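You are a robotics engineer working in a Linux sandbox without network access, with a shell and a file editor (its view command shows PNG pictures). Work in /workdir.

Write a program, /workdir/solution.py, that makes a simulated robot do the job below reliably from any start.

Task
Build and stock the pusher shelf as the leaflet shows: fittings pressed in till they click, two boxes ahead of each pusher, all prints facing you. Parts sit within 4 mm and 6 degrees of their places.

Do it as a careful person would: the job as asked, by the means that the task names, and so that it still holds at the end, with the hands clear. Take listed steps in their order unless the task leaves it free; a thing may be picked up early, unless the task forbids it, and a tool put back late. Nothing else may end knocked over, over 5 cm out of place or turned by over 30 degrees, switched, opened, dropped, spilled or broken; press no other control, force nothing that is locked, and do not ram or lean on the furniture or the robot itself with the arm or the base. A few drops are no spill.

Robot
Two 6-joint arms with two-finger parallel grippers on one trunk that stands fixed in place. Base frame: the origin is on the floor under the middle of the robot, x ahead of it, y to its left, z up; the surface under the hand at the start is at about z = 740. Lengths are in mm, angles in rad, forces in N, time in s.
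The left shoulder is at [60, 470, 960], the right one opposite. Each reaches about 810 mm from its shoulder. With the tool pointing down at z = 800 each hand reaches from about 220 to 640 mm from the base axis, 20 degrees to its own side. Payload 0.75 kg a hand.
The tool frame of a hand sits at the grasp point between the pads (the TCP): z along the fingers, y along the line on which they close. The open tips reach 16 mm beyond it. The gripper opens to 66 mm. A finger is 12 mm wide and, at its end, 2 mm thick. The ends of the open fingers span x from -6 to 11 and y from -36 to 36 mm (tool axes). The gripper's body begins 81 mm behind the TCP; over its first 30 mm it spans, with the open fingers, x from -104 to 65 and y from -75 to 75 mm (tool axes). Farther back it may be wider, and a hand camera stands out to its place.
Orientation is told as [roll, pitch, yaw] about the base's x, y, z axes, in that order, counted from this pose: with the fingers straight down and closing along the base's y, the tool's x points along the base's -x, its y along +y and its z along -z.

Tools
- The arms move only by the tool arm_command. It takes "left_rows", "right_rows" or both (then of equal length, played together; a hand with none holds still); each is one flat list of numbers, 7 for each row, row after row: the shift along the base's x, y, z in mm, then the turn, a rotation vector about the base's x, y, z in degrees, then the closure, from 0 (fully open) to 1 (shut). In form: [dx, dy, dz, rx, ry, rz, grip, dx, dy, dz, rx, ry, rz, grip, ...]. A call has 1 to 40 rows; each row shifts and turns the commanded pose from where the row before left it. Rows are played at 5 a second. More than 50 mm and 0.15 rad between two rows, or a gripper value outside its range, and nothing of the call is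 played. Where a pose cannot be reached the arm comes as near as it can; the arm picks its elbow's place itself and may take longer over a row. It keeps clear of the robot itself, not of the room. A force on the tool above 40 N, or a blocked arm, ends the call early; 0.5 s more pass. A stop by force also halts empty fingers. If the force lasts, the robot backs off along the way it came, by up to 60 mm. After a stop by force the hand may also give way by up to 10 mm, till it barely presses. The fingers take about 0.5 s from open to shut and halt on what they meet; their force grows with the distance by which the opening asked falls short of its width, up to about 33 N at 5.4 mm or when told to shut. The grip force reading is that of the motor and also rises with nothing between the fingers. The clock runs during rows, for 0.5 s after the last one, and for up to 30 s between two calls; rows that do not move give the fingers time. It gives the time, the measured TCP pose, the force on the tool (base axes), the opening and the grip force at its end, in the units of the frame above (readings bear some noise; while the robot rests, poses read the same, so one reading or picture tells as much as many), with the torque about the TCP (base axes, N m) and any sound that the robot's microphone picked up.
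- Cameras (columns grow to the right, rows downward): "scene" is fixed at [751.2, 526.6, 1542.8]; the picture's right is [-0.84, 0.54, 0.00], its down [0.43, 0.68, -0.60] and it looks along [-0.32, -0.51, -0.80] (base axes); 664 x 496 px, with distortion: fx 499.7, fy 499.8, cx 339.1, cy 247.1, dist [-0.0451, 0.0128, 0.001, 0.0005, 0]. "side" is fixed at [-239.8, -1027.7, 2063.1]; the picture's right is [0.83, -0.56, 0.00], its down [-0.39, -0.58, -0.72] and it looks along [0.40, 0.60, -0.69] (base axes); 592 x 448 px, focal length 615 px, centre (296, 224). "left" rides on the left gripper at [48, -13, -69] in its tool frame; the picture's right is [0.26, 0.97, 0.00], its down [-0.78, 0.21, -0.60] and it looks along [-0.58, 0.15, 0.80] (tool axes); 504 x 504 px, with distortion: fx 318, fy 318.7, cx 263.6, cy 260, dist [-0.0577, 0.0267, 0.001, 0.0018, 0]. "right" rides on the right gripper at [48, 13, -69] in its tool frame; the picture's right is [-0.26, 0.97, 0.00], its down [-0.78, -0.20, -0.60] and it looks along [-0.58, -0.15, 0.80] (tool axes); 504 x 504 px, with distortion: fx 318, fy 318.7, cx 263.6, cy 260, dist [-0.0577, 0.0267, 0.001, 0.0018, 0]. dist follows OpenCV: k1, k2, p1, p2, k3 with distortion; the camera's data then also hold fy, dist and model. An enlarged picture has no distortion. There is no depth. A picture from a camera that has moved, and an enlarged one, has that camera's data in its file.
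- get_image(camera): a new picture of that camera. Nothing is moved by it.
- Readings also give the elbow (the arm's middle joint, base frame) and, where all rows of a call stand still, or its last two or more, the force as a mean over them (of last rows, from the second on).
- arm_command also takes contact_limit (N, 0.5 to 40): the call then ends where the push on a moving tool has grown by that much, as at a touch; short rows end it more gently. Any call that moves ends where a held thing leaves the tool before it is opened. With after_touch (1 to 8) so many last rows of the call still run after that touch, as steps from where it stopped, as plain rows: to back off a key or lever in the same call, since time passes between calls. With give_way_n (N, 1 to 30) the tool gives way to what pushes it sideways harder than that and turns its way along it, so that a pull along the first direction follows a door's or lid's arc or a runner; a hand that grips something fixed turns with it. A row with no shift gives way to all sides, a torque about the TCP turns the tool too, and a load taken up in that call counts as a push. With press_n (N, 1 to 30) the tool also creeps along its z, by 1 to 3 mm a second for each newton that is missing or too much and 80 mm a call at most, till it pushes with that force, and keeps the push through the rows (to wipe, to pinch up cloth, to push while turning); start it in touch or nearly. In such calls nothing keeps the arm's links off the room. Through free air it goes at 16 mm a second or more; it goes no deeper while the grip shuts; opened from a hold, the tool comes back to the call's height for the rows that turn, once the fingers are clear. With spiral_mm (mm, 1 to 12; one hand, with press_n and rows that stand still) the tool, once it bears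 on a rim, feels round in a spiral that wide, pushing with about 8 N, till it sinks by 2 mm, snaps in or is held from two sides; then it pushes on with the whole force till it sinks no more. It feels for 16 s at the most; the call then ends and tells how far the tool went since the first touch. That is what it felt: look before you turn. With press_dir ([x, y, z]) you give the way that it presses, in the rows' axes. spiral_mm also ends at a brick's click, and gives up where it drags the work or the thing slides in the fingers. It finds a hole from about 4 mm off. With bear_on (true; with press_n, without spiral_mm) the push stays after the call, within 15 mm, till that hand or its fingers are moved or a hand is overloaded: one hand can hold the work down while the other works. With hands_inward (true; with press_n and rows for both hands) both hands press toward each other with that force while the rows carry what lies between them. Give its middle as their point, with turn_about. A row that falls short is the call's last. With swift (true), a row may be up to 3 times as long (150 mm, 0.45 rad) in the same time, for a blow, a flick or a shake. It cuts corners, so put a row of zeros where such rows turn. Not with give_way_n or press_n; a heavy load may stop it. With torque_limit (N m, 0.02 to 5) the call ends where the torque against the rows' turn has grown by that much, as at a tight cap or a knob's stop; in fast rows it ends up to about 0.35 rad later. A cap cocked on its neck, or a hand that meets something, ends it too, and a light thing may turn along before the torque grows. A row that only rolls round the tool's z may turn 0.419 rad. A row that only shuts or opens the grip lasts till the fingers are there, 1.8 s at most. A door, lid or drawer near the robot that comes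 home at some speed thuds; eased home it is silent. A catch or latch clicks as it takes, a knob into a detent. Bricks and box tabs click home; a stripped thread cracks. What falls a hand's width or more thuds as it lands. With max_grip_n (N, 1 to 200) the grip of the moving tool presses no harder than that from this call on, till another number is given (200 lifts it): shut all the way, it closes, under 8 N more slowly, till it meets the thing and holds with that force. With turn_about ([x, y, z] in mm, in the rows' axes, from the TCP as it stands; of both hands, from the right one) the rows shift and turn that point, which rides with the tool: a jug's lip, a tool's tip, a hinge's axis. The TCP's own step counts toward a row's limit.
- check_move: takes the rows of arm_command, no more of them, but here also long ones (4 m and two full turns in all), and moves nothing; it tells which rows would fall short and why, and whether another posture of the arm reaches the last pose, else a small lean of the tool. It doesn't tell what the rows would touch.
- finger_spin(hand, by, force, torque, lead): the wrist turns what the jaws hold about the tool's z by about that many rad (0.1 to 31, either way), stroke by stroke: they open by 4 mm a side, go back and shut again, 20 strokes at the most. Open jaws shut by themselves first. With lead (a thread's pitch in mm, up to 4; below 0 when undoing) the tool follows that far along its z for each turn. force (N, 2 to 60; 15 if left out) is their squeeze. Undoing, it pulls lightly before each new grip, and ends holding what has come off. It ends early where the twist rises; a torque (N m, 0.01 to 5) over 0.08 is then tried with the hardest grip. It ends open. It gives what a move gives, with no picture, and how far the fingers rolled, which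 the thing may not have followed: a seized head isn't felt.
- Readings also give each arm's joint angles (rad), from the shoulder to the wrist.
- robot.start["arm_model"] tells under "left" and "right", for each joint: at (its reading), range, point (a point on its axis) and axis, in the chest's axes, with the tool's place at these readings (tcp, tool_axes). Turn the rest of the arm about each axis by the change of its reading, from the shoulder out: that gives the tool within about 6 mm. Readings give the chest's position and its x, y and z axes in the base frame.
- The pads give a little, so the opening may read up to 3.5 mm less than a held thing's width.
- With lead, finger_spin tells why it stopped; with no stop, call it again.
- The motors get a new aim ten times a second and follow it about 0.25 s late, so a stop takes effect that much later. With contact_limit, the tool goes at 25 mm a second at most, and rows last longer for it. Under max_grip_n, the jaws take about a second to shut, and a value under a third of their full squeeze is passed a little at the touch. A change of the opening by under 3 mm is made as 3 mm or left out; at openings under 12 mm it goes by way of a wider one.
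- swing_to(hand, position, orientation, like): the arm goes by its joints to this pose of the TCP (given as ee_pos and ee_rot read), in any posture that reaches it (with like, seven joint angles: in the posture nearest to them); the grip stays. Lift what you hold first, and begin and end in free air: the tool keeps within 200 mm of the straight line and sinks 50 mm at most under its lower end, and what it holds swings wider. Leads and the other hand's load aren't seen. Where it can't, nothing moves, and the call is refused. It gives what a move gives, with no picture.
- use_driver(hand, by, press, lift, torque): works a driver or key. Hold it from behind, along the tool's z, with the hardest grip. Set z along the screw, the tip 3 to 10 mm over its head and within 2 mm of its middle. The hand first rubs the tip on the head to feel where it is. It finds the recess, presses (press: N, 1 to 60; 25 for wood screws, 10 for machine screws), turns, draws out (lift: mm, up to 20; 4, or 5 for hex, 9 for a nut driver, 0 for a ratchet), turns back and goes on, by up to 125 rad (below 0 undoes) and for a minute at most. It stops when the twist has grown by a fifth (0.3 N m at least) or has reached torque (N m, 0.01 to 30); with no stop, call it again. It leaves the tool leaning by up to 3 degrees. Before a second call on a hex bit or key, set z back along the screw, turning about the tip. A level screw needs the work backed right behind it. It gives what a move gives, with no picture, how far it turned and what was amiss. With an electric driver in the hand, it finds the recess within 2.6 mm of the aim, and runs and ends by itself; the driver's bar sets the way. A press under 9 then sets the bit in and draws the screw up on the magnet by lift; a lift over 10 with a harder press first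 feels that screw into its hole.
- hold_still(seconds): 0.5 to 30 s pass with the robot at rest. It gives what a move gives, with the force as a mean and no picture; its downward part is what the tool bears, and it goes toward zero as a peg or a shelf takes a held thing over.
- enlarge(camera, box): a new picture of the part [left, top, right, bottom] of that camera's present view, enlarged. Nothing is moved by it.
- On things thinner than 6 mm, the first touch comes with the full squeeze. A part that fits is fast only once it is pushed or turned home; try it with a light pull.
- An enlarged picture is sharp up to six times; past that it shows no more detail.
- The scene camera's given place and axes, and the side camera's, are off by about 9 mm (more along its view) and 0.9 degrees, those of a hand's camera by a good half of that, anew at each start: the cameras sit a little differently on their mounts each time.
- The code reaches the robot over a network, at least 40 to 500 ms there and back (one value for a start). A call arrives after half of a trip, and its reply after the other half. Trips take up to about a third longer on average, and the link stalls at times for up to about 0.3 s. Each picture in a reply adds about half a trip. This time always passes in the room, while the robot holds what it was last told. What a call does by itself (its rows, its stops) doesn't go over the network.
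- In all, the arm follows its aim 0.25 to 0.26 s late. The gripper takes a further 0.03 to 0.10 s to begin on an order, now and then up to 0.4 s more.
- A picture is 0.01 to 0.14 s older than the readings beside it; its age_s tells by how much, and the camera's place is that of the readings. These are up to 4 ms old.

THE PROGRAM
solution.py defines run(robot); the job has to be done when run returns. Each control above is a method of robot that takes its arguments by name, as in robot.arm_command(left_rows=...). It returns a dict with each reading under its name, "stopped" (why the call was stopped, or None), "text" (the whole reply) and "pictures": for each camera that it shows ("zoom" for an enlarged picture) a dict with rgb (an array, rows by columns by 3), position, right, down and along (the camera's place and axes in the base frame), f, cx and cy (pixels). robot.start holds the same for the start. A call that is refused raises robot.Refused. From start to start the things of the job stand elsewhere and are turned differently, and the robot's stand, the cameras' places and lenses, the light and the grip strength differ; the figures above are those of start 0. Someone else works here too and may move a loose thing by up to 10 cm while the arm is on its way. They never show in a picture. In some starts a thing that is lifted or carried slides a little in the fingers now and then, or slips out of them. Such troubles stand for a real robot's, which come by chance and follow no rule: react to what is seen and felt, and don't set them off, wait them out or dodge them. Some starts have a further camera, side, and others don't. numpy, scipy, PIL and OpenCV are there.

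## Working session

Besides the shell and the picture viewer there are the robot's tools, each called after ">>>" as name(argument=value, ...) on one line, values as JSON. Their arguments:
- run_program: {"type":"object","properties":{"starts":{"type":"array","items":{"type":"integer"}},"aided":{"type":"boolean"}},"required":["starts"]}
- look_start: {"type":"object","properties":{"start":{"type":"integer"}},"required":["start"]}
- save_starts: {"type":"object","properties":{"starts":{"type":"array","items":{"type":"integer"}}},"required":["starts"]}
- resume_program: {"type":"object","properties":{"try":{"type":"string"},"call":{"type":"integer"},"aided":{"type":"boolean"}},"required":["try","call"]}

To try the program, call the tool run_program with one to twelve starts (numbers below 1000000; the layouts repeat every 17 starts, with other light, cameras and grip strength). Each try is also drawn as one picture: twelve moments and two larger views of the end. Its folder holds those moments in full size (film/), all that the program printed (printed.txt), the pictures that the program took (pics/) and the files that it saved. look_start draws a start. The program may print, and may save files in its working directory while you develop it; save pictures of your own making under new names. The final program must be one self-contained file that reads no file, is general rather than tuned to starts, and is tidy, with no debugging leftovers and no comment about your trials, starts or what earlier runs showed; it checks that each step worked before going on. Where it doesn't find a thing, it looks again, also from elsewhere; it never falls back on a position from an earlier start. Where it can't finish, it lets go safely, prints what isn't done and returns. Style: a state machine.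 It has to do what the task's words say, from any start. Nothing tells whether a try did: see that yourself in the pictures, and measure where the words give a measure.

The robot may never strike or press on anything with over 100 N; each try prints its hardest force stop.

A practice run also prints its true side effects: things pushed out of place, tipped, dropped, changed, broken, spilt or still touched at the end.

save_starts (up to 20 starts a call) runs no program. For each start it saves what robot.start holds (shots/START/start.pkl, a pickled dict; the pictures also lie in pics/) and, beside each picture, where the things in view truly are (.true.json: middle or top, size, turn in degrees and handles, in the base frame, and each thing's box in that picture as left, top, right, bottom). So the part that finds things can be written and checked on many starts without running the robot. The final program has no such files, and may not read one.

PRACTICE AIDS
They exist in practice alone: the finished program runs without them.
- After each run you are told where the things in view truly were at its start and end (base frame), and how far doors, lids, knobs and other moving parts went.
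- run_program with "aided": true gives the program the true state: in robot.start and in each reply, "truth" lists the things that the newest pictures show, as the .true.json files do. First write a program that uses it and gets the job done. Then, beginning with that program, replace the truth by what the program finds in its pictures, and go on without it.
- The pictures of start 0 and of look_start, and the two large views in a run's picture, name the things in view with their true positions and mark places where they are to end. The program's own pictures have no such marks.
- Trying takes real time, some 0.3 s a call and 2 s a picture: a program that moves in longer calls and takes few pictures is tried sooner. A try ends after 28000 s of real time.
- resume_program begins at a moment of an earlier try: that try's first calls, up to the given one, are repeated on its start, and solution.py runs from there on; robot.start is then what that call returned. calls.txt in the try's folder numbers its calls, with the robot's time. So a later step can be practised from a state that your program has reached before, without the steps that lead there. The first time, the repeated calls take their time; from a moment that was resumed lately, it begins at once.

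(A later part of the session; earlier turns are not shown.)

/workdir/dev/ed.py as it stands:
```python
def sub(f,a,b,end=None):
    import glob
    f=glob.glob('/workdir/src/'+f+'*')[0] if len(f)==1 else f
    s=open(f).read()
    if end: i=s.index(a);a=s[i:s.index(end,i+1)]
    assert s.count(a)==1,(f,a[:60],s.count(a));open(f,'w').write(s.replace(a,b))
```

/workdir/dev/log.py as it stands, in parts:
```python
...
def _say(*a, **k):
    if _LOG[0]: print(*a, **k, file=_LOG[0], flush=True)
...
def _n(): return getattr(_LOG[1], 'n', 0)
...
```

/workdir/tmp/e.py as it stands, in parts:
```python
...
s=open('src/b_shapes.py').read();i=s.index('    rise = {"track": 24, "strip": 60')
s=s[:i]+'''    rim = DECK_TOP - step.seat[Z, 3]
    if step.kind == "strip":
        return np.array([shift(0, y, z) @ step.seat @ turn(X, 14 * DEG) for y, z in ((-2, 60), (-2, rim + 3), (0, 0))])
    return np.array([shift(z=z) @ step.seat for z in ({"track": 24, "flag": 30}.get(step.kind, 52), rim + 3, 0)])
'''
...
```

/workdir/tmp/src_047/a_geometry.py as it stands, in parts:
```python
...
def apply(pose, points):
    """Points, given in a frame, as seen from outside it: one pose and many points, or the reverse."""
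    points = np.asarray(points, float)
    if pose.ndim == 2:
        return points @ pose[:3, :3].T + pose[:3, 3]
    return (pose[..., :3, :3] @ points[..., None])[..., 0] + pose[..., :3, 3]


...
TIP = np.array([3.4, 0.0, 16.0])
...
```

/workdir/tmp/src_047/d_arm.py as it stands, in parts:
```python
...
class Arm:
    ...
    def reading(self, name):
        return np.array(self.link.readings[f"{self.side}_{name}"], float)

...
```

```bash
cd /workdir; grep -n "take_weight\|touch_down" dev/log.py src/*.py; cat dev/log.py; wc -l src/*; cat build.py
```

```text
dev/log.py:73:_wrap(Arm, 'take_weight', None, lambda s, r, b, t, *a, **k: _say('    %d take_weight %s' % (_n(), r * 1e3)))
src/d_arm.py:194:    def touch_down(self):
src/d_arm.py:202:    def take_weight(self, force):
src/g_job.py:217:            arm.touch_down()
src/g_job.py:251:        arm.take_weight(4)


import pickle as _pickle, time as _time, traceback as _tb, io as _io, base64 as _b64, sys as _sys
np.set_printoptions(suppress=True, precision=1, linewidth=200)
class _P(_pickle.Pickler):
    def persistent_id(s, o):
        if isinstance(o, type) and globals().get(o.__name__) is o and o.__name__ not in ('Counter',): return 'c:' + o.__name__
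        if isinstance(o, Link): return 'link'
        if isinstance(o, Shape): return 's:' + [k for k, v in SHAPES.items() if v is o][0]
def _dumps(job):
    f = _io.BytesIO(); _P(f).dump(dict(job.__dict__, clicks=job.link.clicks)); return f.getvalue()
def _loads(job, data):
    class U(_pickle.Unpickler):
        def persistent_load(s, i): return job.link if i == 'link' else globals()[i[2:]] if i[0] == 'c' else SHAPES[i[2:]]
    job.__dict__.update(U(_io.BytesIO(data)).load()); job.link.clicks = job.__dict__.pop('clicks')
class _Logger:
    def __init__(s, robot, n=0):
        s.r = robot; s.start = robot.start; s.Refused = robot.Refused; s.n = n; s.f = open('calls.pkl', 'wb'); s.t = 0
        s.put(('start', {'n': n}, robot.start))
    def put(s, item):
        name, kw, r = item; r = dict(r)
        if 'pictures' in r:
            r['pictures'] = {k: dict(p, rgb=cv2.imencode('.png', p['rgb'])[1]) for k, p in r['pictures'].items() if name in ('start', 'get_image', 'enlarge')}
        _pickle.dump((name, kw, r), s.f); s.f.flush()
    def __getattr__(s, name):
        def f(**kw):
            r = getattr(s.r, name)(**kw); s.n += 1; s.put((name, kw, r)); s.t = r.get('time', s.t)
            if r.get('heard'): _say('      heard', r['heard'])
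            return r
        return f
_LOG = [None, None]
def _say(*a, **k):
    if _LOG[0]: print(*a, **k, file=_LOG[0], flush=True)
def _wrap(cls, name, before=None, after=None):
    inner = getattr(cls, name)
    def f(s, *a, **kw):
        t = _time.process_time(); b = before and before(s, *a, **kw)
        try: r = inner(s, *a, **kw)
        except Trouble as e:
            if cls is Job: _say('  TROUBLE in', name, e)
            raise
        if after: after(s, r, b, _time.process_time() - t, *a, **kw)
        return r
    f.__name__ = name; setattr(cls, name, f)
def _n(): return getattr(_LOG[1], 'n', 0)
def _state(name):
    def before(job):
        p = job.plan; d = ''
        if name == 'reach': d = '%s %s score %.0f at %s legs %s' % (p.thing.kind, p.step and p.step.name, p.score, p.thing.middle, [(l.side, l.grip.width, round(float(np.arccos(-l.grip.pose[2, 2].clip(-1, 1)) / DEG))) for l in p.legs])
        _say('[%d t=%.0f] %s %s' % (_n(), getattr(_LOG[1], 't', 0), name, d))
        if isinstance(_LOG[1], _Logger):
            with open('states.pkl', 'ab') as f: _pickle.dump((_n(), name, _dumps(job)), f)
    def after(job, r, b, t):
        if name == 'survey':
            for th in job.world.things: _say('    ', th.kind, th.middle, round(yaw_of(th.pose) / DEG), 'UNREAD' * (th in job.unread))
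            _say('     offsets', [a.offsets / DEG for a in job.arms.values()], 'cpu %.0f' % t)
    _wrap(Job, name, before, after)
for _s in 'calibrate survey choose reach pick drag slide_deck hand_over set_down insert fit_in stock press_home check give_up step_done search recover read_box review inspect report park'.split():
    if hasattr(Job, _s): _state(_s)
def _m0(e, views, fr, reaches, steady=None):
    return {t: t.pose for t in fr}
def _m1(e, r, b, t, views, fr, reaches, steady=None):
    first = next(iter(fr)); held = [a for a in e.arms.values() if a.load]
    d = difference(b[first], first.pose)
    if reaches is FAR: return _say('      try %d' % (100 * r[first]), d[:3], end='')
    _say('    %d measure %s d=%s' % (_n(), ' '.join('%s%d' % (k.kind[:2], 100 * v) for k, v in r.items()), d * [1, 1, 1, 57, 57, 57]), 'drift', *[((e.arms[v.side].offsets - e.arms[v.side].usual_offsets) * 1e3).round().astype(int) for v in views],
         *['hand %s' % (difference(np.eye(4), shift(*-TIP) @ a.load.pose @ a.load.grip.pose @ shift(*TIP)) * [1, 1, 1, 57, 57, 57]) for a in held], '%.1fs' % t)
_wrap(Eyes, 'measure', _m0, _m1)
_wrap(Job, 'sight', None, lambda j, r, b, t, th, *a, **k: _say('      sight', difference(j.plan.legs[-1].target, r) * [1, 1, 1, 57, 57, 57]))
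_wrap(Arm, 'home_in', lambda s, *a, **k: _n(), lambda s, r, b, t, *a, **k: _say('    %d home_in %d moves left %s' % (_n(), _n() - b, r)))
_wrap(Arm, 'push', None, lambda s, r, b, t, *a, **k: _say('    %d push F %s tip %s' % (_n(), s.reading('contact_force'), apply(s.tool, TIP))))
_wrap(Arm, 'ease', None, lambda s, r, b, t, *a, **k: _say('    %d ease F %s tip %s' % (_n(), s.reading('contact_force'), apply(s.tool, TIP))))
_wrap(Arm, 'take_weight', None, lambda s, r, b, t, *a, **k: _say('    %d take_weight %s' % (_n(), r * 1e3)))
_wrap(Arm, 'take', None, lambda s, r, b, t, *a, **k: _say('    %d take width %.1f tip %s' % (_n(), s.width, apply(s.tool, TIP))))
_RESUME = None
_STOP = None
def _one_thread():
    import ctypes
    cv2.setNumThreads(1)
        for f in ('scipy_openblas_set_num_threads64_', 'scipy_openblas_set_num_threads'):
            try: getattr(ctypes.CDLL(p), f)(1)
            except Exception: pass
def run(robot):
    try: _one_thread()
    except Exception as e: print(e)
    _LOG[0] = open('log.txt', 'w'); _LOG[1] = _Logger(robot, _RESUME[0] if _RESUME else 0)
    job = Job(_LOG[1]); state = None
    if _STOP: _STOP(job)
    if _RESUME:
        job.link.readings.update(_RESUME[4]); _LOG[1].start = _RESUME[3]; job.link.readings.update(robot.start)
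        _loads(job, _RESUME[2]); state = getattr(job, _RESUME[1])
    try: job.run(state)
    except Exception: _say(_tb.format_exc()); print(_tb.format_exc()[-600:])
    import resource; _say('END', _n(), _LOG[1].t, 'cpu %.0f' % _time.process_time(), 'MB', resource.getrusage(0).ru_maxrss >> 10)
   162 src/a_geometry.py
   309 src/b_shapes.py
   450 src/c_vision.py
   233 src/d_arm.py
   465 src/e_plan.py
   208 src/f_eyes.py
   557 src/g_job.py
  2384 total
#!/usr/bin/env python3
"""build.py final | dev [extra.py] | resume RUN CALL [extra.py]"""
import sys,glob,pickle,base64,zlib
src=''.join(open(f).read() for f in sorted(glob.glob('/workdir/src/*.py')));a=sys.argv[1:]
if a[0]!='final':
    src+=open('/workdir/dev/log.py').read()
    if a[0]=='resume':
        exec(open('/workdir/dev/lib.py').read());run=rundir(a[1]);n=int(a[2]);C=calls(run);n0=C[0][1].get('n',0)
        S=[s for s in states(run) if s[0]==n];S=S[0] if len(a)<4 or a[3].endswith('.py') else [s for s in S if s[1]==a[3]][0]
        rd={}
        for c in C[:n-n0+1]: rd.update({k:v for k,v in c[2].items() if k!='pictures'})
        start=first_start(run);start={'pictures':{k:dict(p,rgb=np.zeros(p['rgb'].shape,np.uint8)) for k,p in start['pictures'].items()}}
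        src+='\nimport zlib as _z\n_RESUME=_pickle.loads(_z.decompress(_b64.b64decode(%r)))\n'%base64.b64encode(zlib.compress(pickle.dumps((*S,start,rd))))
        print('resume',run,S[:2])
    if a[-1].endswith('.py'): src+='\n'+open(a[-1]).read()
open('/workdir/solution.py','w').write(src)
```

```bash
cd /workdir; cat src/d_arm.py src/g_job.py; cat tmp/t8.py
```

```text
# -------------------------------------------------------------------------------------------------- arms

Load = namedtuple("Load", "thing grip pose")
LEVER = np.array([1, 1, 1, 200, 200, 200])


def squared(pose, grip):
    """A thing's pose in the tool frame, once the fingers have centred it and squared it up between them."""
    pinch = shift(*apply(grip.pose, TIP))
    slip = difference(invert(grip.pose) @ pinch, pose @ pinch) * [1, 0, 1, 0, 1, 0]
    return shift(*TIP) @ twist(slip) @ shift(*-TIP) @ invert(grip.pose)


class Link:
    """The robot's controls, with its newest readings and what it has heard."""

    def __init__(self, robot):
        self.robot = robot
        self.readings = dict(robot.start)
        self.clicks = 0

    def call(self, control, **arguments):
        try:
            reply = getattr(self.robot, control)(**arguments)
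        except self.robot.Refused as refusal:
            raise Trouble(f"{control} was refused: {refusal}") from refusal
        self.readings.update(reply)
        self.clicks += any(sound in str(reply.get("heard")) for sound in ("snap", "click"))
        return reply


class Arm:
    """One arm.  Its joints and its tool are the true ones: the readings plus the calibrated offsets.

    A joint rests below the motor's aim by its sag, and trails it by its play, so the aim is kept count of.
    """

    SAG = np.array([0, -18, -11, 0, 1, 0]) * 1e-3
    PLAY = np.array([4, 13, 7, 2.5, 1.5, 5]) * 1e-3
    STIFFNESS = np.array([200.0, 265.0, 227.0, 40.0, 37.0, 25.0])

    def __init__(self, link, side):
        self.link, self.side = link, side
        self.offsets = self.usual_offsets = np.zeros(6)
        self.aim, self.burden = self.read_joints, np.zeros(6)
        self.closure = 0.0
        self.load = None
        along = unit(np.array([-0.577, 0.1526 * SIGN[side], 0.8024]))
        right = unit(np.array([0.1526 * SIGN[side], 0.577, 0.0]))
        self.mount = make_pose(np.array([right, np.cross(along, right), along]).T, [47.9, -12.7 * SIGN[side], -69.1])

    def reading(self, name):
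        return np.array(self.link.readings[f"{self.side}_{name}"], float)

    @property
    def read_joints(self):
        rotation = Rotation.from_euler("xyz", self.reading("ee_rot")).as_matrix()
        return solve_joints(self.side, make_pose(rotation, self.reading("ee_pos")) @ TOOL_DOWN)

    @property
    def joints(self):
        return self.read_joints + self.offsets

    @property
    def lead(self):
        return self.aim - self.read_joints

    @property
    def tool(self):
        return tool_pose(self.side, self.joints)

    @property
    def width(self):
        return float(self.reading("width"))

    @property
    def is_bearing(self):
        return self.reading("contact_force")[Z] > 9

    @property
    def holding(self):
        """Whether the fingers still have the width of their load between them."""
        return self.load is not None and max(0.6, self.load.grip.width - 4) < self.width < self.load.grip.width + 3

    def blocks(self, joints=None):
        """The arm with its load, now or at other joint angles."""
        joints = self.joints if joints is None else joints
        body = arm_blocks(self.side, joints, self.width)
        return body + self.load.thing.shape.hull.at(tool_pose(self.side, joints) @ self.load.pose) if self.load else body

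    def send(self, rows, **options):
        """Plays rows of shifts and turns; a stop, a pose out of reach or a lost load is trouble."""
        for first in range(0, len(rows), 40):
            flat = [float(value) for row in rows[first:first + 40] for value in (*row, self.closure)]
            reply = self.link.call("arm_command", **{f"{self.side}_rows": flat}, **options)
            short, lost = "out of reach" in reply["text"] and not options, self.load and not self.holding
            if reply["stopped"] or short or lost or options:
                self.aim, self.burden = self.read_joints - self.SAG * bool(reply["stopped"]), np.zeros(6)
            if self.load:
                self.load.thing.pose = self.tool @ self.load.pose
            if lost:
                raise Trouble(f"the {self.load.thing.kind} has left the {self.side} hand")
            if short:
                raise Trouble(f"the {self.side} arm cannot reach that far")
            if reply["stopped"] and not options and (self.load or "left the tool" not in reply["stopped"]):
                raise Trouble(f"the {self.side} arm was stopped: {reply['stopped']}")

    def play(self, aims, stride):
        """Moves the motors' aim through joint angles."""
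        rows, aims = [], [self.aim, *(np.array(aims) - self.offsets)]
        for first, last in zip(aims, aims[1:]):
            for count in itertools.count(1):
                poses = tool_pose(self.side, np.linspace(first, last, count + 1) + self.SAG)
                steps = difference(poses[:-1], poses[1:])
                if norm(steps[:, :3]).max() <= stride and norm(steps[:, 3:]).max() <= min(0.14, stride / 200):
                    break
            rows += list(steps / [1, 1, 1, DEG, DEG, DEG]) + [np.zeros(6)] * (stride > 30)
        self.aim = aims[-1]
        self.send(rows + [np.zeros(6)] * (1 + (stride > 10)))

    def follow(self, path, stride=45.0, free=True):
        """Moves through joint angles, leading each joint by its play; a free move also corrects the count of the aim."""
        self.offsets = self.usual_offsets + (self.offsets - self.usual_offsets) * np.exp(-norm(path[-1] - self.joints) ** 2)
        mark, lead, aims = self.joints, np.clip(self.lead, -self.PLAY, self.PLAY), []
        for joints in path:
            moving = abs(joints - mark) > 0.001
            mark, lead = np.where(moving, joints, mark), np.where(moving, np.sign(joints - mark) * self.PLAY, lead)
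            aims.append(joints + lead)
        self.play(aims, stride)
        if free:
            self.aim = self.aim - np.clip(0.45 * (path[-1] - self.joints), -stride / 1500, stride / 1500)

    def line_to(self, goal, stride):
        path = solve_joints(self.side, between(self.tool, goal, int(norm(difference(self.tool, goal) * LEVER) / stride) + 1))
        if joint_room(path[1:]).min() < min(-0.15, joint_room(path[0])):
            raise Trouble(f"the {self.side} arm cannot reach that far")
        return path[1:]

    def go_straight(self, goal, stride=20.0, free=True):
        self.follow(self.line_to(goal, stride), stride * 1.2, free)

    def haul(self, goal):
        """Moves the tool in a straight line and keeps up the force that it exerts."""
        self.play(self.line_to(goal, 10.0) + self.lead, 12.0)

    def home_in(self, goal, point=TIP, tolerance=1.0, tries=3, height_weight=0.7):
        """Brings a point of the tool frame, and the yaw, to their goal; gives what is left.

        Small errors are taken up by the wrist and the shoulder alone, as the other joints stick.  Where the
        tool bears on something, it goes no lower.
        """
        weights, wanted_place = np.array([1, 1, height_weight, 70]), apply(goal, point)
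        for attempt in itertools.count():
            if self.is_bearing:
                goal = shift(z=max((apply(self.tool, point) - apply(goal, point))[Z], 0)) @ goal
            error = difference(self.tool @ shift(*point), goal @ shift(*point))[[0, 1, 2, 5]]
            if abs(error * weights).max() < tolerance or attempt == tries:
                if self.is_bearing:
                    self.ease()
                return wanted_place - apply(self.tool, point)
            if norm(error[:2]) > 3:
                change = solve_joints(self.side, goal) - self.joints
            else:
                slopes = jacobian(self.side, self.joints, point)[[0, 1, 2, 5]]
                used, wanted = ([1, 3, 4, 5], [0, 1, 2, 3]) if abs(error * weights)[Z] > 0.7 * tolerance else ([3, 4, 5], [0, 1, 3])
                change = np.zeros(6)
                change[used] = np.linalg.solve(slopes[wanted][:, used], error[wanted])
            self.follow([self.joints + change], 8.0)

    def rise(self, height):
        self.go_straight(raised(self.side, self.tool, height))

    def back_off(self):
        """Draws an empty hand back along its fingers, and lifts a full one, as far as the joints allow."""
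        ways = ((0, 50), (25, 40)) if self.load else ((65, 0), (40, 30), (0, 60))
        goals = [raised(self.side, self.tool @ shift(z=-back), height) for back, height in ways]
        self.go_straight(max(goals, key=lambda goal: min(joint_room(solve_joints(self.side, goal)), -0.05)))

    def push(self, force, point=TIP):
        """Leans on a point with this much more downward force, giving each joint its share."""
        torques = jacobian(self.side, self.joints, point)[Z] * -force / 1000
        self.play([self.joints + self.lead + torques / self.STIFFNESS], 4.0)

    def press(self, limit, point=TIP):
        """Pushes down harder and harder, till something clicks or the force is at its limit."""
        clicks = self.link.clicks
        for _ in range(int(limit / 5) + 2):
            if self.link.clicks > clicks or self.reading("contact_force")[Z] > limit - 2:
                break
            self.push(5, point)

    def touch_down(self):
        """Lowers the tool till it sinks no more."""
        for _ in range(4):
            height = self.tool[Z, 3]
            self.go_straight(shift(z=-3) @ self.tool, 4.0, free=False)
            if self.tool[Z, 3] > height - 1.2:
                break

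    def take_weight(self, force):
        """Pulls up with this force, and from then on counts that pull as sag."""
        self.go_straight(shift(z=1) @ self.tool, 4.0, free=False)
        aim = self.aim
        self.push(-force)
        self.aim, self.burden = aim, self.aim - aim

    def feel_in(self, force):
        """Feels round for the opening that the load stands on the rim of."""
        self.send([np.zeros(6)], press_n=force, spiral_mm=4, press_dir=[0, 0, -1])

    def ease(self):
        """Takes back the force that the tool exerts."""
        self.aim, self.burden = self.aim + self.burden, np.zeros(6)
        self.play([self.joints], 10.0)

    def open_to(self, width):
        closure = float(np.clip(1 - width / FULL_OPENING, 0, 1))
        if closure != self.closure:
            self.closure = closure
            self.send([np.zeros(6)])

    def take(self, thing, grip):
        self.open_to(0)
        self.load = Load(thing, grip, squared(invert(self.tool) @ thing.pose, grip))
        if not self.holding:
            raise Trouble(f"the {self.side} hand has missed the {thing.kind}")
        thing.base = None

    def let_go(self, play):
        self.load = None
        self.open_to(self.width + play)


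# --------------------------------------------------------------------------------------------------- job

# How the helper best looks at a part that goes in: azimuth, elevation and distance.
OUTLOOKS = {"fence": (-62, 36, 300), "strip": (-55, 28, 300), "flag": (-50, 28, 330)}
# How high over its seat a fitting may be let go, and how hard a part is pressed in the fingers and under them.
ENTERED = {"track": 4.7, "divider": 3.3, "fence": 6, "strip": 8, "flag": 5}
PRESS_HELD = {"track": 8, "divider": 26, "fence": 29, "strip": 12, "flag": 26}
PRESS_FREE = {**dict.fromkeys(CLICKING, 32), "strip": 12, **dict.fromkeys(BOX_LOOKS, 9)}


class Job:
    """The state machine.  Each state is a method that does one step, checks it and gives the next state."""

    TROUBLES = 25

    def __init__(self, robot):
        self.link = Link(robot)
        self.arms = {side: Arm(self.link, side) for side in SIGN}
        self.world = World(self.arms)
        self.eyes = Eyes(self.link, self.world)
        self.builder, self.helper = self.arms[BUILDER], self.arms[HELPER]
        self.todo = list(STEPS)
        self.unread = []
        self.plan = self.focus = None
        self.troubles = self.retries = self.presses = 0

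    def run(self, state=None):
        state = state or self.calibrate
        while state:
            try:
                state = state()
            except Trouble as trouble:
                print(f"Trouble: {trouble}")
                self.troubles += 1
                state = self.recover if self.troubles < self.TROUBLES + 4 else self.report if state == self.give_up else self.give_up

    # -- moving about

    def move(self, arm, joints):
        """Takes an arm along a free route; the other arm makes room if it has nothing to hold."""
        other = self.arms[OTHER[arm.side]]
        crowded = arm.blocks(joints).gap(other.blocks(), 40) < 40
        route = None if crowded and not other.load else self.world.route(arm, joints)
        if route is None and not other.load:
            self.send_home(other)
            route = self.world.route(arm, joints)
        if route is None:
            raise Trouble(f"the {arm.side} arm has no free way")
        arm.follow(route)

    def send_home(self, arm):
        if abs(arm.joints - HOME[arm.side]).max() > 0.1:
            route = self.world.route(arm, HOME[arm.side])
            if route is None:
                raise Trouble(f"the {arm.side} arm has no free way home")
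            arm.follow(route)

    def hover(self, arm, tool, heights=(70, 95, 120, 150)):
        """Brings the tool to the least height above a pose at which all is clear, with the other arm out of the way."""
        other = self.arms[OTHER[arm.side]]
        if not other.load and arm.blocks(solve_joints(arm.side, tool)).gap(other.blocks(), 60) < 60:
            self.send_home(other)
        options = [solve_joints(arm.side, raised(arm.side, tool, height)) for height in heights]
        gaps = arm.blocks(np.array(options)).gap(self.world.obstacles(), 18)
        self.move(arm, options[gaps.argmax()])

    def tour(self, viewpoints, centre=(0, 0), sides=SIGN):
        """Views from each of these viewpoints, about a centre, that the free arms can take."""
        views = []
        for arm in (self.arms[side] for side in sides if not self.arms[side].load):
            sign = SIGN[arm.side]
            arm.open_to(FULL_OPENING)
            for x, y, *angles in np.array(viewpoints) * [1, sign, sign, 1, 1, sign]:
                joints = self.world.viewpoint(arm, (centre[X] + x, centre[Y] + y, TABLE), *angles)
                if joints is not None:
                    self.move(arm, joints)
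                    views.append(self.eyes.look(arm))
            self.send_home(arm)
        return views

    def missing(self, *kinds):
        """How many things of each kind are needed but not known."""
        needed = Counter(step.kind for step in self.todo if not kinds or step.kind in kinds)
        return needed - Counter(thing.kind for thing in self.world.things if thing not in self.world.built)

    def varied(self, viewpoints):
        """After a trouble, things are looked at from other places than before."""
        return np.array(viewpoints) + self.world.random.normal(0, (25, 25, 15, 5, 15, 10), np.shape(viewpoints)) * (self.troubles > 0)
< truncated lines 324-488 >
...4 or abs(lead) > 28 * DEG or norm(tips - gripped) > 20 or TABLE + tips[Z] > floor + 4.5:
                break
            if norm(difference(deck.pose, pose) * [1, 1, 0, 0, 0, 150]) > 6:
                before = arm.tool
                arm.go_straight(pose @ shift(*tips[:2], floor + 1.5) @ turn(Z, lead) @ shift(*-gripped - (0, 0, TABLE)) @ grip.pose, 10.0)
                world.set_local_poses({deck: flattened(arm.tool @ invert(before) @ deck.pose)})
                views = [self.eyes.look(arm)]
                found = self.eyes.measure(views, {**self.eyes.landmarks(views, deck), deck: BORNE}, (40, *FAR))[deck]
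                world.set_local_poses({deck: flattened(deck.pose)})
                if found < FOUND:
                    break
        arm.ease()
        arm.open_to(grip.opening)
        arm.rise(75)
        self.eyes.confirm([self.eyes.look(arm)], deck, afresh=True)
        return self.choose

    def hand_over(self):
        thing, (giving, taking, *rest) = self.plan.thing, self.plan.legs
        giver, taker = self.arms[giving.side], self.arms[taking.side]

        def goal(distance):
            return thing.pose @ taking.grip.pose @ shift(z=-distance)

        self.move(giver, solve_joints(giver.side, giving.target @ giving.grip.pose))
        taker.open_to(taking.grip.opening + 8)
        self.move(taker, solve_joints(taker.side, goal(65)))
        self.eyes.confirm([self.eyes.look(taker), self.eyes.look(giver)], thing, afresh=True)
        taker.go_straight(goal(28))
        self.eyes.confirm([self.eyes.look(taker), self.eyes.look(giver)], thing)
        taker.home_in(goal(22), tolerance=1.5, tries=2)
        taker.go_straight(goal(0), 10.0)
        taker.home_in(goal(0), tolerance=1.2, tries=2)
        taker.take(thing, taking.grip)
        self.plan = self.plan._replace(legs=[taking, *rest])
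        giver.let_go(16)
        giver.go_straight(giver.tool @ shift(z=-giving.grip.opening - 25))
        return self.next_leg()

    def set_down(self):
        """Puts the held thing on a free place, or back into the stand."""
        world, thing, (side, _, target) = self.world, self.plan.thing, self.plan.legs[0]
        arm = self.arms[side]
        slot = invert(world.stand.pose) @ target if thing.shape.hull.at(target).gap(world.stand.hull, 1) < 0 else None

        def goal(height):
            return shift(z=height) @ (target if slot is None else world.stand.pose @ slot) @ invert(arm.load.pose)

        self.hover(arm, goal(0), (40, 70, 100))
        if slot is not None:
            views = [self.eyes.look(arm)]
            self.eyes.measure(views, self.eyes.landmarks(views, world.stand), NEAR)
        arm.go_straight(goal(15))
        arm.home_in(goal(14), tolerance=2.5 if slot is None else 1.0)
        arm.go_straight(goal(-1), 6.0, free=False)
        if (arm.tool - goal(0))[Z, 3] > 8 and self.retries < 5:
            raise Trouble(f"the {thing.kind} does not get down")
        arm.ease()
        arm.let_go(12)
        thing.pose, thing.moves = shift(*(thing.pose - target)[:2, 3]) @ target, thing.moves + 1
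        if slot is not None:
            thing.put_on(world.stand, slot)
        arm.rise(75)
        self.eyes.confirm([self.eyes.look(arm)], thing, afresh=True)
        return self.choose

    # -- states: building a part in

    def post_helper(self, thing, poses):
        """Puts the helper's camera where it sees the foot of a thing that is about to take these poses."""
        world = self.world
        corners = thing.shape.hull[:1].at(poses[-1]).corners()[0]
        points = corners[corners[:, Z].argsort()[:4]] + [0, 0, 14]
        tools = poses[[0, -1]] @ invert(thing.pose) @ self.builder.tool
        builder = join([arm_blocks(BUILDER, joints, self.builder.width) for joints in solve_joints(BUILDER, tools)])
        self.helper.open_to(FULL_OPENING)
        outlook = OUTLOOKS.get(thing.kind, (-60, 35, 300)) + world.random.uniform((-15, -3, -30), (15, 12, 30)) * (self.retries > 0)
        joints = world.viewpoint(self.helper, points.mean(0), *outlook, points=points, also=builder)
        if joints is None:
            raise Trouble(f"the place of the {thing.kind} cannot be watched")
        self.move(self.helper, joints)

    def watch(self, thing):
        return [self.eyes.look(self.builder), self.eyes.look(self.helper, (thing.middle + thing.pose[:3, 3]) / 2)]

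    def sight(self, thing):
        """Measures a thing against the deck with both cameras; gives its pose in the deck's frame."""
        self.eyes.confirm(self.watch(thing), self.world.deck, thing)
        return self.world.on_deck(thing)

    def line_up(self, thing, pose, tolerance):
        """Brings the held thing to a pose over the deck, by sight, till looking again changes little."""
        arm, world = self.builder, self.world

        def is_near(first, second):
            return abs(difference(first, second) * [1, 1, 0.5, 40, 40, 70]).max() < tolerance

        def approach():
            goal = world.deck.pose @ pose @ invert(arm.load.pose)
            gap = difference(arm.tool, goal)
            if norm(gap[:3]) > 6 or norm(gap[3:5]) > 1.2 * DEG:
                arm.go_straight(shift(z=1) @ goal, 12.0)
            arm.home_in(goal, arm.load.pose[:3, 3], 0.9 * tolerance, 6, 0.4)

        approach()
        for _ in range(3):
            expected, seen = world.on_deck(thing), self.sight(thing)
            if not is_near(seen, pose):
                approach()
            if is_near(seen, pose) or is_near(seen, expected):
                break

    def insert(self):
        """Brings the part over its seat, where the helper watches it; the clear fence shows only lower down."""
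        thing, arm, deck = self.plan.thing, self.builder, self.world.deck
        ways = deck.pose @ self.way_in()
        self.hover(arm, ways[0] @ invert(arm.load.pose), (0, 25, 50, 80))
        self.post_helper(thing, ways)
        self.eyes.confirm(self.watch(thing), deck, *[thing] * (thing.kind != "fence"), afresh=True)
        self.presses = 0
        return self.stock if thing.kind in BOX_LOOKS else self.fit_in

    def way_in(self):
        return way_in(self.plan.step) @ invert(self.plan.step.seat) @ self.plan.legs[0].target

    def fit_in(self):
        """Lowers a fitting into its pocket and presses it.

        If one end stays on the rim, it is drawn toward the other end; if all of it does, the hand feels for the way in.
        """
        thing, step, arm, deck = self.plan.thing, self.plan.step, self.builder, self.world.deck
        _, low, home = self.way_in()
        clicks, rim = self.link.clicks, DECK_TOP - step.seat[Z, 3]
        self.line_up(thing, low, 0.9)
        arm.go_straight(shift(*deck.pose[:3, :3] @ (home - low)[:3, 3]) @ arm.tool, 3.0, free=False)
        for attempt in range(4):
            arm.press(PRESS_HELD[thing.kind], arm.load.pose[:3, 3])
            arm.ease()
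            if self.link.clicks > clicks:
                self.release(self.plan.legs[0].target)
                return self.step_done
            seen = self.sight(thing)
            half = thing.shape.length * thing.shape.hull.halves[0] * (thing.kind != "flag")
            ends = apply(seen, [-half, half])
            heights = ends[:, Z] - step.seat[Z, 3]
            if (heights.mean() if thing.kind == "track" else heights.max()) < ENTERED[thing.kind]:
                self.release(between(seen, self.plan.legs[0].target, 2)[1])
                return self.press_home if thing.kind in CLICKING else self.check
            if attempt < 3 and heights.min() < rim - 2.5:
                toward = deck.pose[:3, :3] @ unit((ends[heights.argmin()] - ends[heights.argmax()]) * [1, 1, 0])
                arm.push(4)
                arm.haul(shift(*12 * toward) @ arm.tool)
            elif attempt == 0:
                arm.feel_in(10)
            else:
                break
        raise Trouble(f"the {step.name} does not go in")

    def release(self, seat):
        """Lets go of a fitting and draws back; the leaning strip is first nudged upright, so that it drops home."""
        thing, arm, deck = self.plan.thing, self.builder, self.world.deck
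        arm.let_go(5)
        thing.put_on(deck, seat)
        if thing.kind == "strip":
            arm.go_straight(shift(*3 * deck.pose[:3, Y]) @ arm.tool, 4.0, free=False)
        arm.go_straight(arm.tool @ shift(z=-25), 10.0)
        arm.rise(40)

    def stock(self):
        """Pushes the pusher back with the box, and lowers the box behind the fence."""
        thing, arm, world = self.plan.thing, self.builder, self.world
        high, back, down = self.way_in()
        ahead = [box for box in world.built if box.kind == thing.kind]

        def reaches(pose):
            arm.go_straight(world.deck.pose @ pose @ invert(arm.load.pose), 6.0, free=False)
            return world.on_deck(thing)[Z, 3] < pose[Z, 3] + 6

        self.line_up(thing, high, 2.0)
        reaches(back)
        for box in ahead:
            box.put_on(world.deck, shift(y=33) @ self.plan.step.seat)
        for _ in range(3):
            self.line_up(thing, back, 1.5)
            if reaches(shift(z=-20) @ back) and reaches(down):
                arm.let_go(8)
                thing.put_on(world.deck, self.plan.step.seat)
                for box in ahead:
                    box.put_on(world.deck, shift(y=28) @ self.plan.step.seat)
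                arm.rise(45)
                return self.press_home if ahead else self.check
            arm.rise(max(back[Z, 3] - world.on_deck(thing)[Z, 3], 1))
        raise Trouble(f"the {self.plan.step.name} does not go down")

    def press_home(self):
        """Presses a part down with the shut fingertips: till it clicks, or till it stands in its seat."""
        thing, arm = self.plan.thing, self.builder
        self.presses += 1
        top = 10 if thing.kind == "track" else thing.shape.hull.corners()[..., Z].max()
        grips = (self.world.touch(BUILDER, thing, aside * thing.shape.length * [1, 1, 0] + [0, 0, top]) for aside in (0, 28, -28))
        grip = next((grip for grip in grips if grip.merit > UNFIT / 2), None)
        if grip is None:
            raise Trouble(f"the {thing.kind} cannot be reached to press it")
        arm.open_to(0)
        self.hover(arm, thing.pose @ grip.pose, (35, 60, 90))
        arm.go_straight(shift(z=16) @ thing.pose @ grip.pose, 12.0)
        arm.home_in(shift(z=15) @ thing.pose @ grip.pose, tolerance=1.5, tries=2)
        clicks = self.link.clicks
        arm.go_straight(thing.pose @ grip.pose, 5.0, free=False)
        arm.press(PRESS_FREE[thing.kind])
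        arm.ease()
        arm.rise(60)
        thing.put_on(self.world.deck, between(thing.seat, self.plan.legs[0].target, 2)[1])
        return self.step_done if self.link.clicks > clicks else self.check

    def check(self):
        """Looks at a part that was let go without a click: it is in its seat, is pressed again or is taken up anew."""
        thing, target = self.plan.thing, self.plan.legs[0].target
        self.post_helper(thing, thing.pose[None])
        error = abs(difference(target, self.sight(thing)))
        is_near = error[:2].max() < 3.8 and norm(error[3:]) < 20 * DEG
        height = 0.7 if thing.kind in CLICKING else 2.5
        if is_near and error[Z] < height and norm(error[3:]) < (5.5 + self.presses) * DEG and (thing.kind not in CLICKING or self.presses > 1):
            return self.step_done
        if is_near and self.presses < 3:
            return self.press_home
        print(f"The {self.plan.step.name} is not in its seat.")
        self.troubles += 1
        thing.base = None
        return self.choose

    def step_done(self):
        if self.plan.thing.kind in CLICKING:
            self.plan.thing.put_on(self.world.deck, self.plan.legs[0].target)
        self.todo.remove(self.plan.step)
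        print(f"The {self.plan.step.name} is in.")
        return self.choose

    # -- states: after a trouble, and at the end

    def forget(self, thing):
        """Strikes a part whose place is in doubt off the list; the search begins where it was last."""
        self.focus = thing.middle[:2]
        thing.moves += thing.base is self.world.stand
        if thing is not self.world.deck and (thing.base is not self.world.stand or thing.moves > 1):
            self.world.things.remove(thing)

    def recover(self):
        """Draws the hands back.  A held part is tried again, and then put down; one left at its seat is checked."""
        world = self.world
        for arm in self.arms.values():
            if not arm.holding:
                arm.let_go(10)
        for arm in sorted(self.arms.values(), key=lambda arm: arm.holding):
            near = join([thing.hull for thing in world.things if world.holders.get(thing) is not arm]) + TABLE_TOP
            if arm.blocks().gap(near, 25) < 25:
                arm.back_off()
        if world.stand is None:
            return self.calibrate if self.troubles < 4 else self.report
        for thing, arm in world.holders.items():
            self.retries += 1
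            if self.retries > 3 or self.troubles >= self.TROUBLES:
                self.plan = world.plan_put_down(arm)
            return self.review if self.retries == 2 else self.next_leg()
        if self.plan:
            thing, step = self.plan.thing, self.plan.step
            if step and len(self.plan.legs) == 1 and norm((world.on_deck(thing) - step.seat)[:3, 3]) < 40 and self.retries < 5:
                self.retries += 1
                thing.put_on(world.deck, between(world.on_deck(thing), self.plan.legs[0].target, 2)[1])
                return self.check
            self.forget(thing)
        self.plan = None
        return self.search if self.troubles < self.TROUBLES else self.park

    def review(self):
        """While one hand holds a part, the other looks whether the deck has been moved."""
        world, holder = self.world, self.arms[self.plan.legs[0].side]
        self.send_home(holder)
        self.eyes.audit(self.tour(self.varied(CLOSE_VIEWS), world.deck.pose[:2, 3]))
        if self.plan.step and not world.deck_is_placed:
            self.plan = world.plan_put_down(holder)
        return self.next_leg()

    def give_up(self):
        """Lowers what is still held till it rests on something, and lets go."""
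        for thing, arm in self.world.holders.items():
            arm.send([(0, 0, -10, 0, 0, 0)] * int((thing.hull.corners()[..., Z].min() - TABLE) / 10 + 2), contact_limit=6)
            arm.let_go(12)
            arm.back_off()
        return self.report

    def park(self):
        for arm in self.arms.values():
            self.send_home(arm)
        return self.report

    def report(self):
        print("Not done: " + ", ".join(step.name for step in self.todo) if self.todo else "The shelf is built and stocked.")
        return None


def run(robot):
    Job(robot).run()
def _STOP(job):
    job.TROUBLES=12
```

```bash
cd /workdir; sed -n 86,258p src/g_job.py; python3 - <<'E'
exec(open('dev/ed.py').read())
sub('dev/log.py',"_say('    %d take_weight %s' % (_n(), r * 1e3)))","_say('    %d take_weight %s F %s' % (_n(), s.burden * 1e3, s.reading('contact_force'))))\n_wrap(Arm, 'touch_down', None, lambda s, r, b, t, *a, **k: _say('    %d touch_down F %s tip %s' % (_n(), s.reading('contact_force'), apply(s.tool, TIP))))")
E
grep -n "take_weight\|touch_down" dev/log.py; tail -qn1 runs/047_*/log.txt
```

```text
        return needed - Counter(thing.kind for thing in self.world.things if thing not in self.world.built)

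    def varied(self, viewpoints):
        """After a trouble, things are looked at from other places than before."""
        return np.array(viewpoints) + self.world.random.normal(0, (25, 25, 15, 5, 15, 10), np.shape(viewpoints)) * (self.troubles > 0)

    def note_prints(self, views, things):
        self.unread += [box for box in things if box.kind in BOX_LOOKS and read_prints(views, box, self.world.things) < 0.5]

    # -- states: getting to know the table

    def calibrate(self):
        """Finds each camera's place on its hand."""
        for arm in self.arms.values():
            arm.offsets = arm.usual_offsets = np.zeros(6)
            arm.rise(max(1040 - arm.tool[Z, 3], 1))
        for arm in self.arms.values():
            arm.follow([HOME[arm.side]])
        for arm in self.arms.values():
            arm.follow([solve_joints(arm.side, shift(560, 220 * SIGN[arm.side], 1050) @ turn(Y, -45 * DEG) @ TOOL_DOWN)])
            widths = {}
            for opening in (40, 16):
                arm.open_to(opening)
                widths[self.eyes.look(arm)] = arm.width
            if share(calibrate_mount(arm, widths)) < 0.4:
                raise Trouble(f"the {arm.side} camera does not show the fingers clearly")
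        return self.survey

    def survey(self):
        """Calibrates the joints on the deck, and finds everything on the table."""
        world, eyes = self.world, self.eyes
        world.things = []
        views = self.tour(self.varied(TABLE_VIEWS))
        sightings = sight_deck(views)
        if not sightings:
            raise Trouble("the deck is not to be seen")
        closer = self.tour(self.varied(DECK_VIEWS), np.median([pose[:2, 3] for pose in sightings.values()], 0))
        views += closer
        world.deck = calibrate_on_deck(self.arms, {**sightings, **sight_deck(closer)})
        world.things = [world.deck]
        eyes.recalibrate(views, (8, 5, 3, 3))
        eyes.find(views, {"stand": 1, **self.missing(*BOX_LOOKS)}, TABLE_REGION)
        eyes.recalibrate(views, (8, 5, 3, 3))
        world.stand = next((thing for thing in world.things if thing.kind == "stand"), None)
        if world.stand is None or self.missing(*BOX_LOOKS).total() > 1:
            world.stand = None
            raise Trouble("the stand and the boxes are not all to be seen")
        eyes.find_stand_parts(views)
        eyes.find(views, self.missing(), TABLE_REGION)
        corners = join([thing.hull for thing in world.things]).corners()[..., :2]
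        world.bounds = np.array([corners.min((0, 1)) - [0, 15], corners.max((0, 1))])
        eyes.find_leaflet(views)
        self.note_prints(views, world.loose)
        return self.search if self.missing() else self.choose

    def search(self):
        """Looks again: around the place where something went wrong, then all over the table, and last in the stand."""
        world, views, known = self.world, [], list(self.world.things)
        if self.focus is not None:
            views = self.tour(self.varied(CLOSE_VIEWS), self.focus, sorted(SIGN, key=lambda side: norm(SHOULDER[side][:2] - self.focus))[:1])
            self.eyes.audit(views)
            self.eyes.find(views, self.missing(), self.focus + [[-230], [230]], toppled=True)
        if self.missing() or self.focus is None:
            views += self.tour(self.varied(TABLE_VIEWS))
            self.eyes.audit(views)
            self.eyes.find(views, self.missing(), TABLE_REGION, toppled=True)
            world.expect_in_stand(self.missing(*IN_STAND))
        self.note_prints(views, [thing for thing in world.things if thing not in known])
        self.focus = None
        return self.choose

    def read_box(self):
        """Looks squarely at both broad faces of a box whose front is in doubt."""
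        box, views = self.plan.thing, []
        arm = self.arms[self.plan.legs[0].side]
        arm.open_to(FULL_OPENING)
        for normal in (box.pose[:3, Y], -box.pose[:3, Y]):
            points = box.middle + 16 * normal + np.outer((-20, 0, 20), box.pose[:3, Z])
            joints = self.world.viewpoint(arm, box.middle, np.arctan2(normal[Y], normal[X]) / DEG + 180, 55, 260, points=points)
            if joints is not None and normal[Z] > -0.5:
                self.move(arm, joints)
                views.append(self.eyes.look(arm))
                self.eyes.confirm(views[-1:], box)
        read_prints(views, box, self.world.things)
        self.unread.remove(box)
        return self.choose

    # -- states: bringing a part

    def choose(self):
        world, self.plan, self.retries = self.world, None, 0
        if not self.todo or self.troubles >= self.TROUBLES:
            return self.park
        steps = [step for step in self.todo if step.stage == self.todo[0].stage]
        things = [thing for thing in world.loose if thing.kind == steps[0].kind]
        things = [thing for thing in things if thing in world.aboard] or things
        if not things:
            raise Trouble(f"no {steps[0].kind} is known")
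        if world.deck_is_placed:
            self.plan = world.plan_part(steps, things)
        else:
            self.plan = world.plan_deck([step for step in self.todo if step.kind == "track"])
        if not self.plan:
            raise Trouble(f"there is no way to go on with the {steps[0].name}")
        return self.read_box if self.plan.thing in self.unread else self.reach

    def reach(self):
        """Brings the fingers to their grip on the thing, looking twice on the way down."""
        thing, (side, grip, _) = self.plan.thing, self.plan.legs[0]
        arm = self.arms[side]

        def goal(height=0.0):
            return shift(z=height) @ (levelled(thing.pose @ grip.pose) if grip.width else thing.pose @ grip.pose)

        arm.open_to(max(grip.opening, 45))
        self.hover(arm, goal())
        expected = thing.middle
        self.eyes.confirm([self.eyes.look(arm)], thing, afresh=True)
        if norm(thing.middle - expected) > 12:
            raise Trouble(f"the {thing.kind} has been moved")
        arm.open_to(grip.opening)
        arm.go_straight(goal(22))
        if grip.width:
            self.eyes.confirm([self.eyes.look(arm)], thing)
        arm.home_in(goal(20), tolerance=1.5, tries=2)
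        touches = thing is self.world.deck or not grip.width or apply(goal(), TIP)[Z] < TABLE + 2.5 + 4.8 * abs(goal()[Z, X])
        arm.go_straight(goal(3 if touches else 0.5), 8.0)
        left = arm.home_in(goal(2.5 * touches), tolerance=1.2, height_weight=0.25 if touches else 0.7)
        if norm(left * [1, 1, 0.6 if touches else 1]) > 5:
            raise Trouble(f"the {side} hand does not get down to the {thing.kind}")
        if touches:
            arm.touch_down()
        return self.slide_deck if thing is self.world.deck else self.pick if grip.width else self.drag

    def pick(self):
        side, grip, _ = self.plan.legs[0]
        self.arms[side].take(self.plan.thing, grip)
        self.arms[side].rise(45)
        return self.next_leg()

    def next_leg(self):
        return self.hand_over if len(self.plan.legs) > 1 else self.insert if self.plan.step else self.set_down

    def drag(self):
        """Draws a flat thing along the table under the fingertips."""
        thing, (side, _, poses) = self.plan.thing, self.plan.legs[0]
        arm = self.arms[side]
        arm.push(6)
        arm.haul(poses[-1] @ invert(poses[0]) @ arm.tool)
        arm.ease()
        arm.rise(70)
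        thing.pose = poses[-1]
        self.forget(thing)
        self.plan = None
        return self.search

    def slide_deck(self):
        """Takes the deck's weight, and slides and turns it in short moves, making up for how far it trails."""
        world, deck, (side, grip, poses) = self.world, self.world.deck, self.plan.legs[0]
        arm, gripped = self.arms[side], apply(grip.pose, TIP)
        deck.moves += 1
        if deck.moves % 8 == 0:
            raise Trouble("the deck does not come to its place")
        arm.open_to(0)
        floor = apply(arm.tool, TIP)[Z]
        arm.take_weight(4)
        for pose in (*poses[2:-1:2], *[poses[-1]] * 4):
            lead = yaw_of(invert(deck.pose) @ arm.tool @ invert(grip.pose))
            tips = apply(invert(deck.pose) @ arm.tool, TIP)
            if arm.width < grip.width - 4 or abs(lead) > 28 * DEG or norm(tips - gripped) > 20 or TABLE + tips[Z] > floor + 4.5:
                break
            if norm(difference(deck.pose, pose) * [1, 1, 0, 0, 0, 150]) > 6:
                before = arm.tool
73:_wrap(Arm, 'take_weight', None, lambda s, r, b, t, *a, **k: _say('    %d take_weight %s F %s' % (_n(), s.burden * 1e3, s.reading('contact_force'))))
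74:_wrap(Arm, 'touch_down', None, lambda s, r, b, t, *a, **k: _say('    %d touch_down F %s tip %s' % (_n(), s.reading('contact_force'), apply(s.tool, TIP))))
END 128 254.1 cpu 63 MB 441
END 173 325.0 cpu 59 MB 533
END 155 302.5 cpu 67 MB 629
END 109 228.8 cpu 48 MB 467
END 153 299.6 cpu 54 MB 475
END 123 238.5 cpu 55 MB 774
END 161 349.1 cpu 55 MB 668
END 123 249.8 cpu 62 MB 645
END 128 286.4 cpu 51 MB 710
END 141 288.8 cpu 60 MB 662
```

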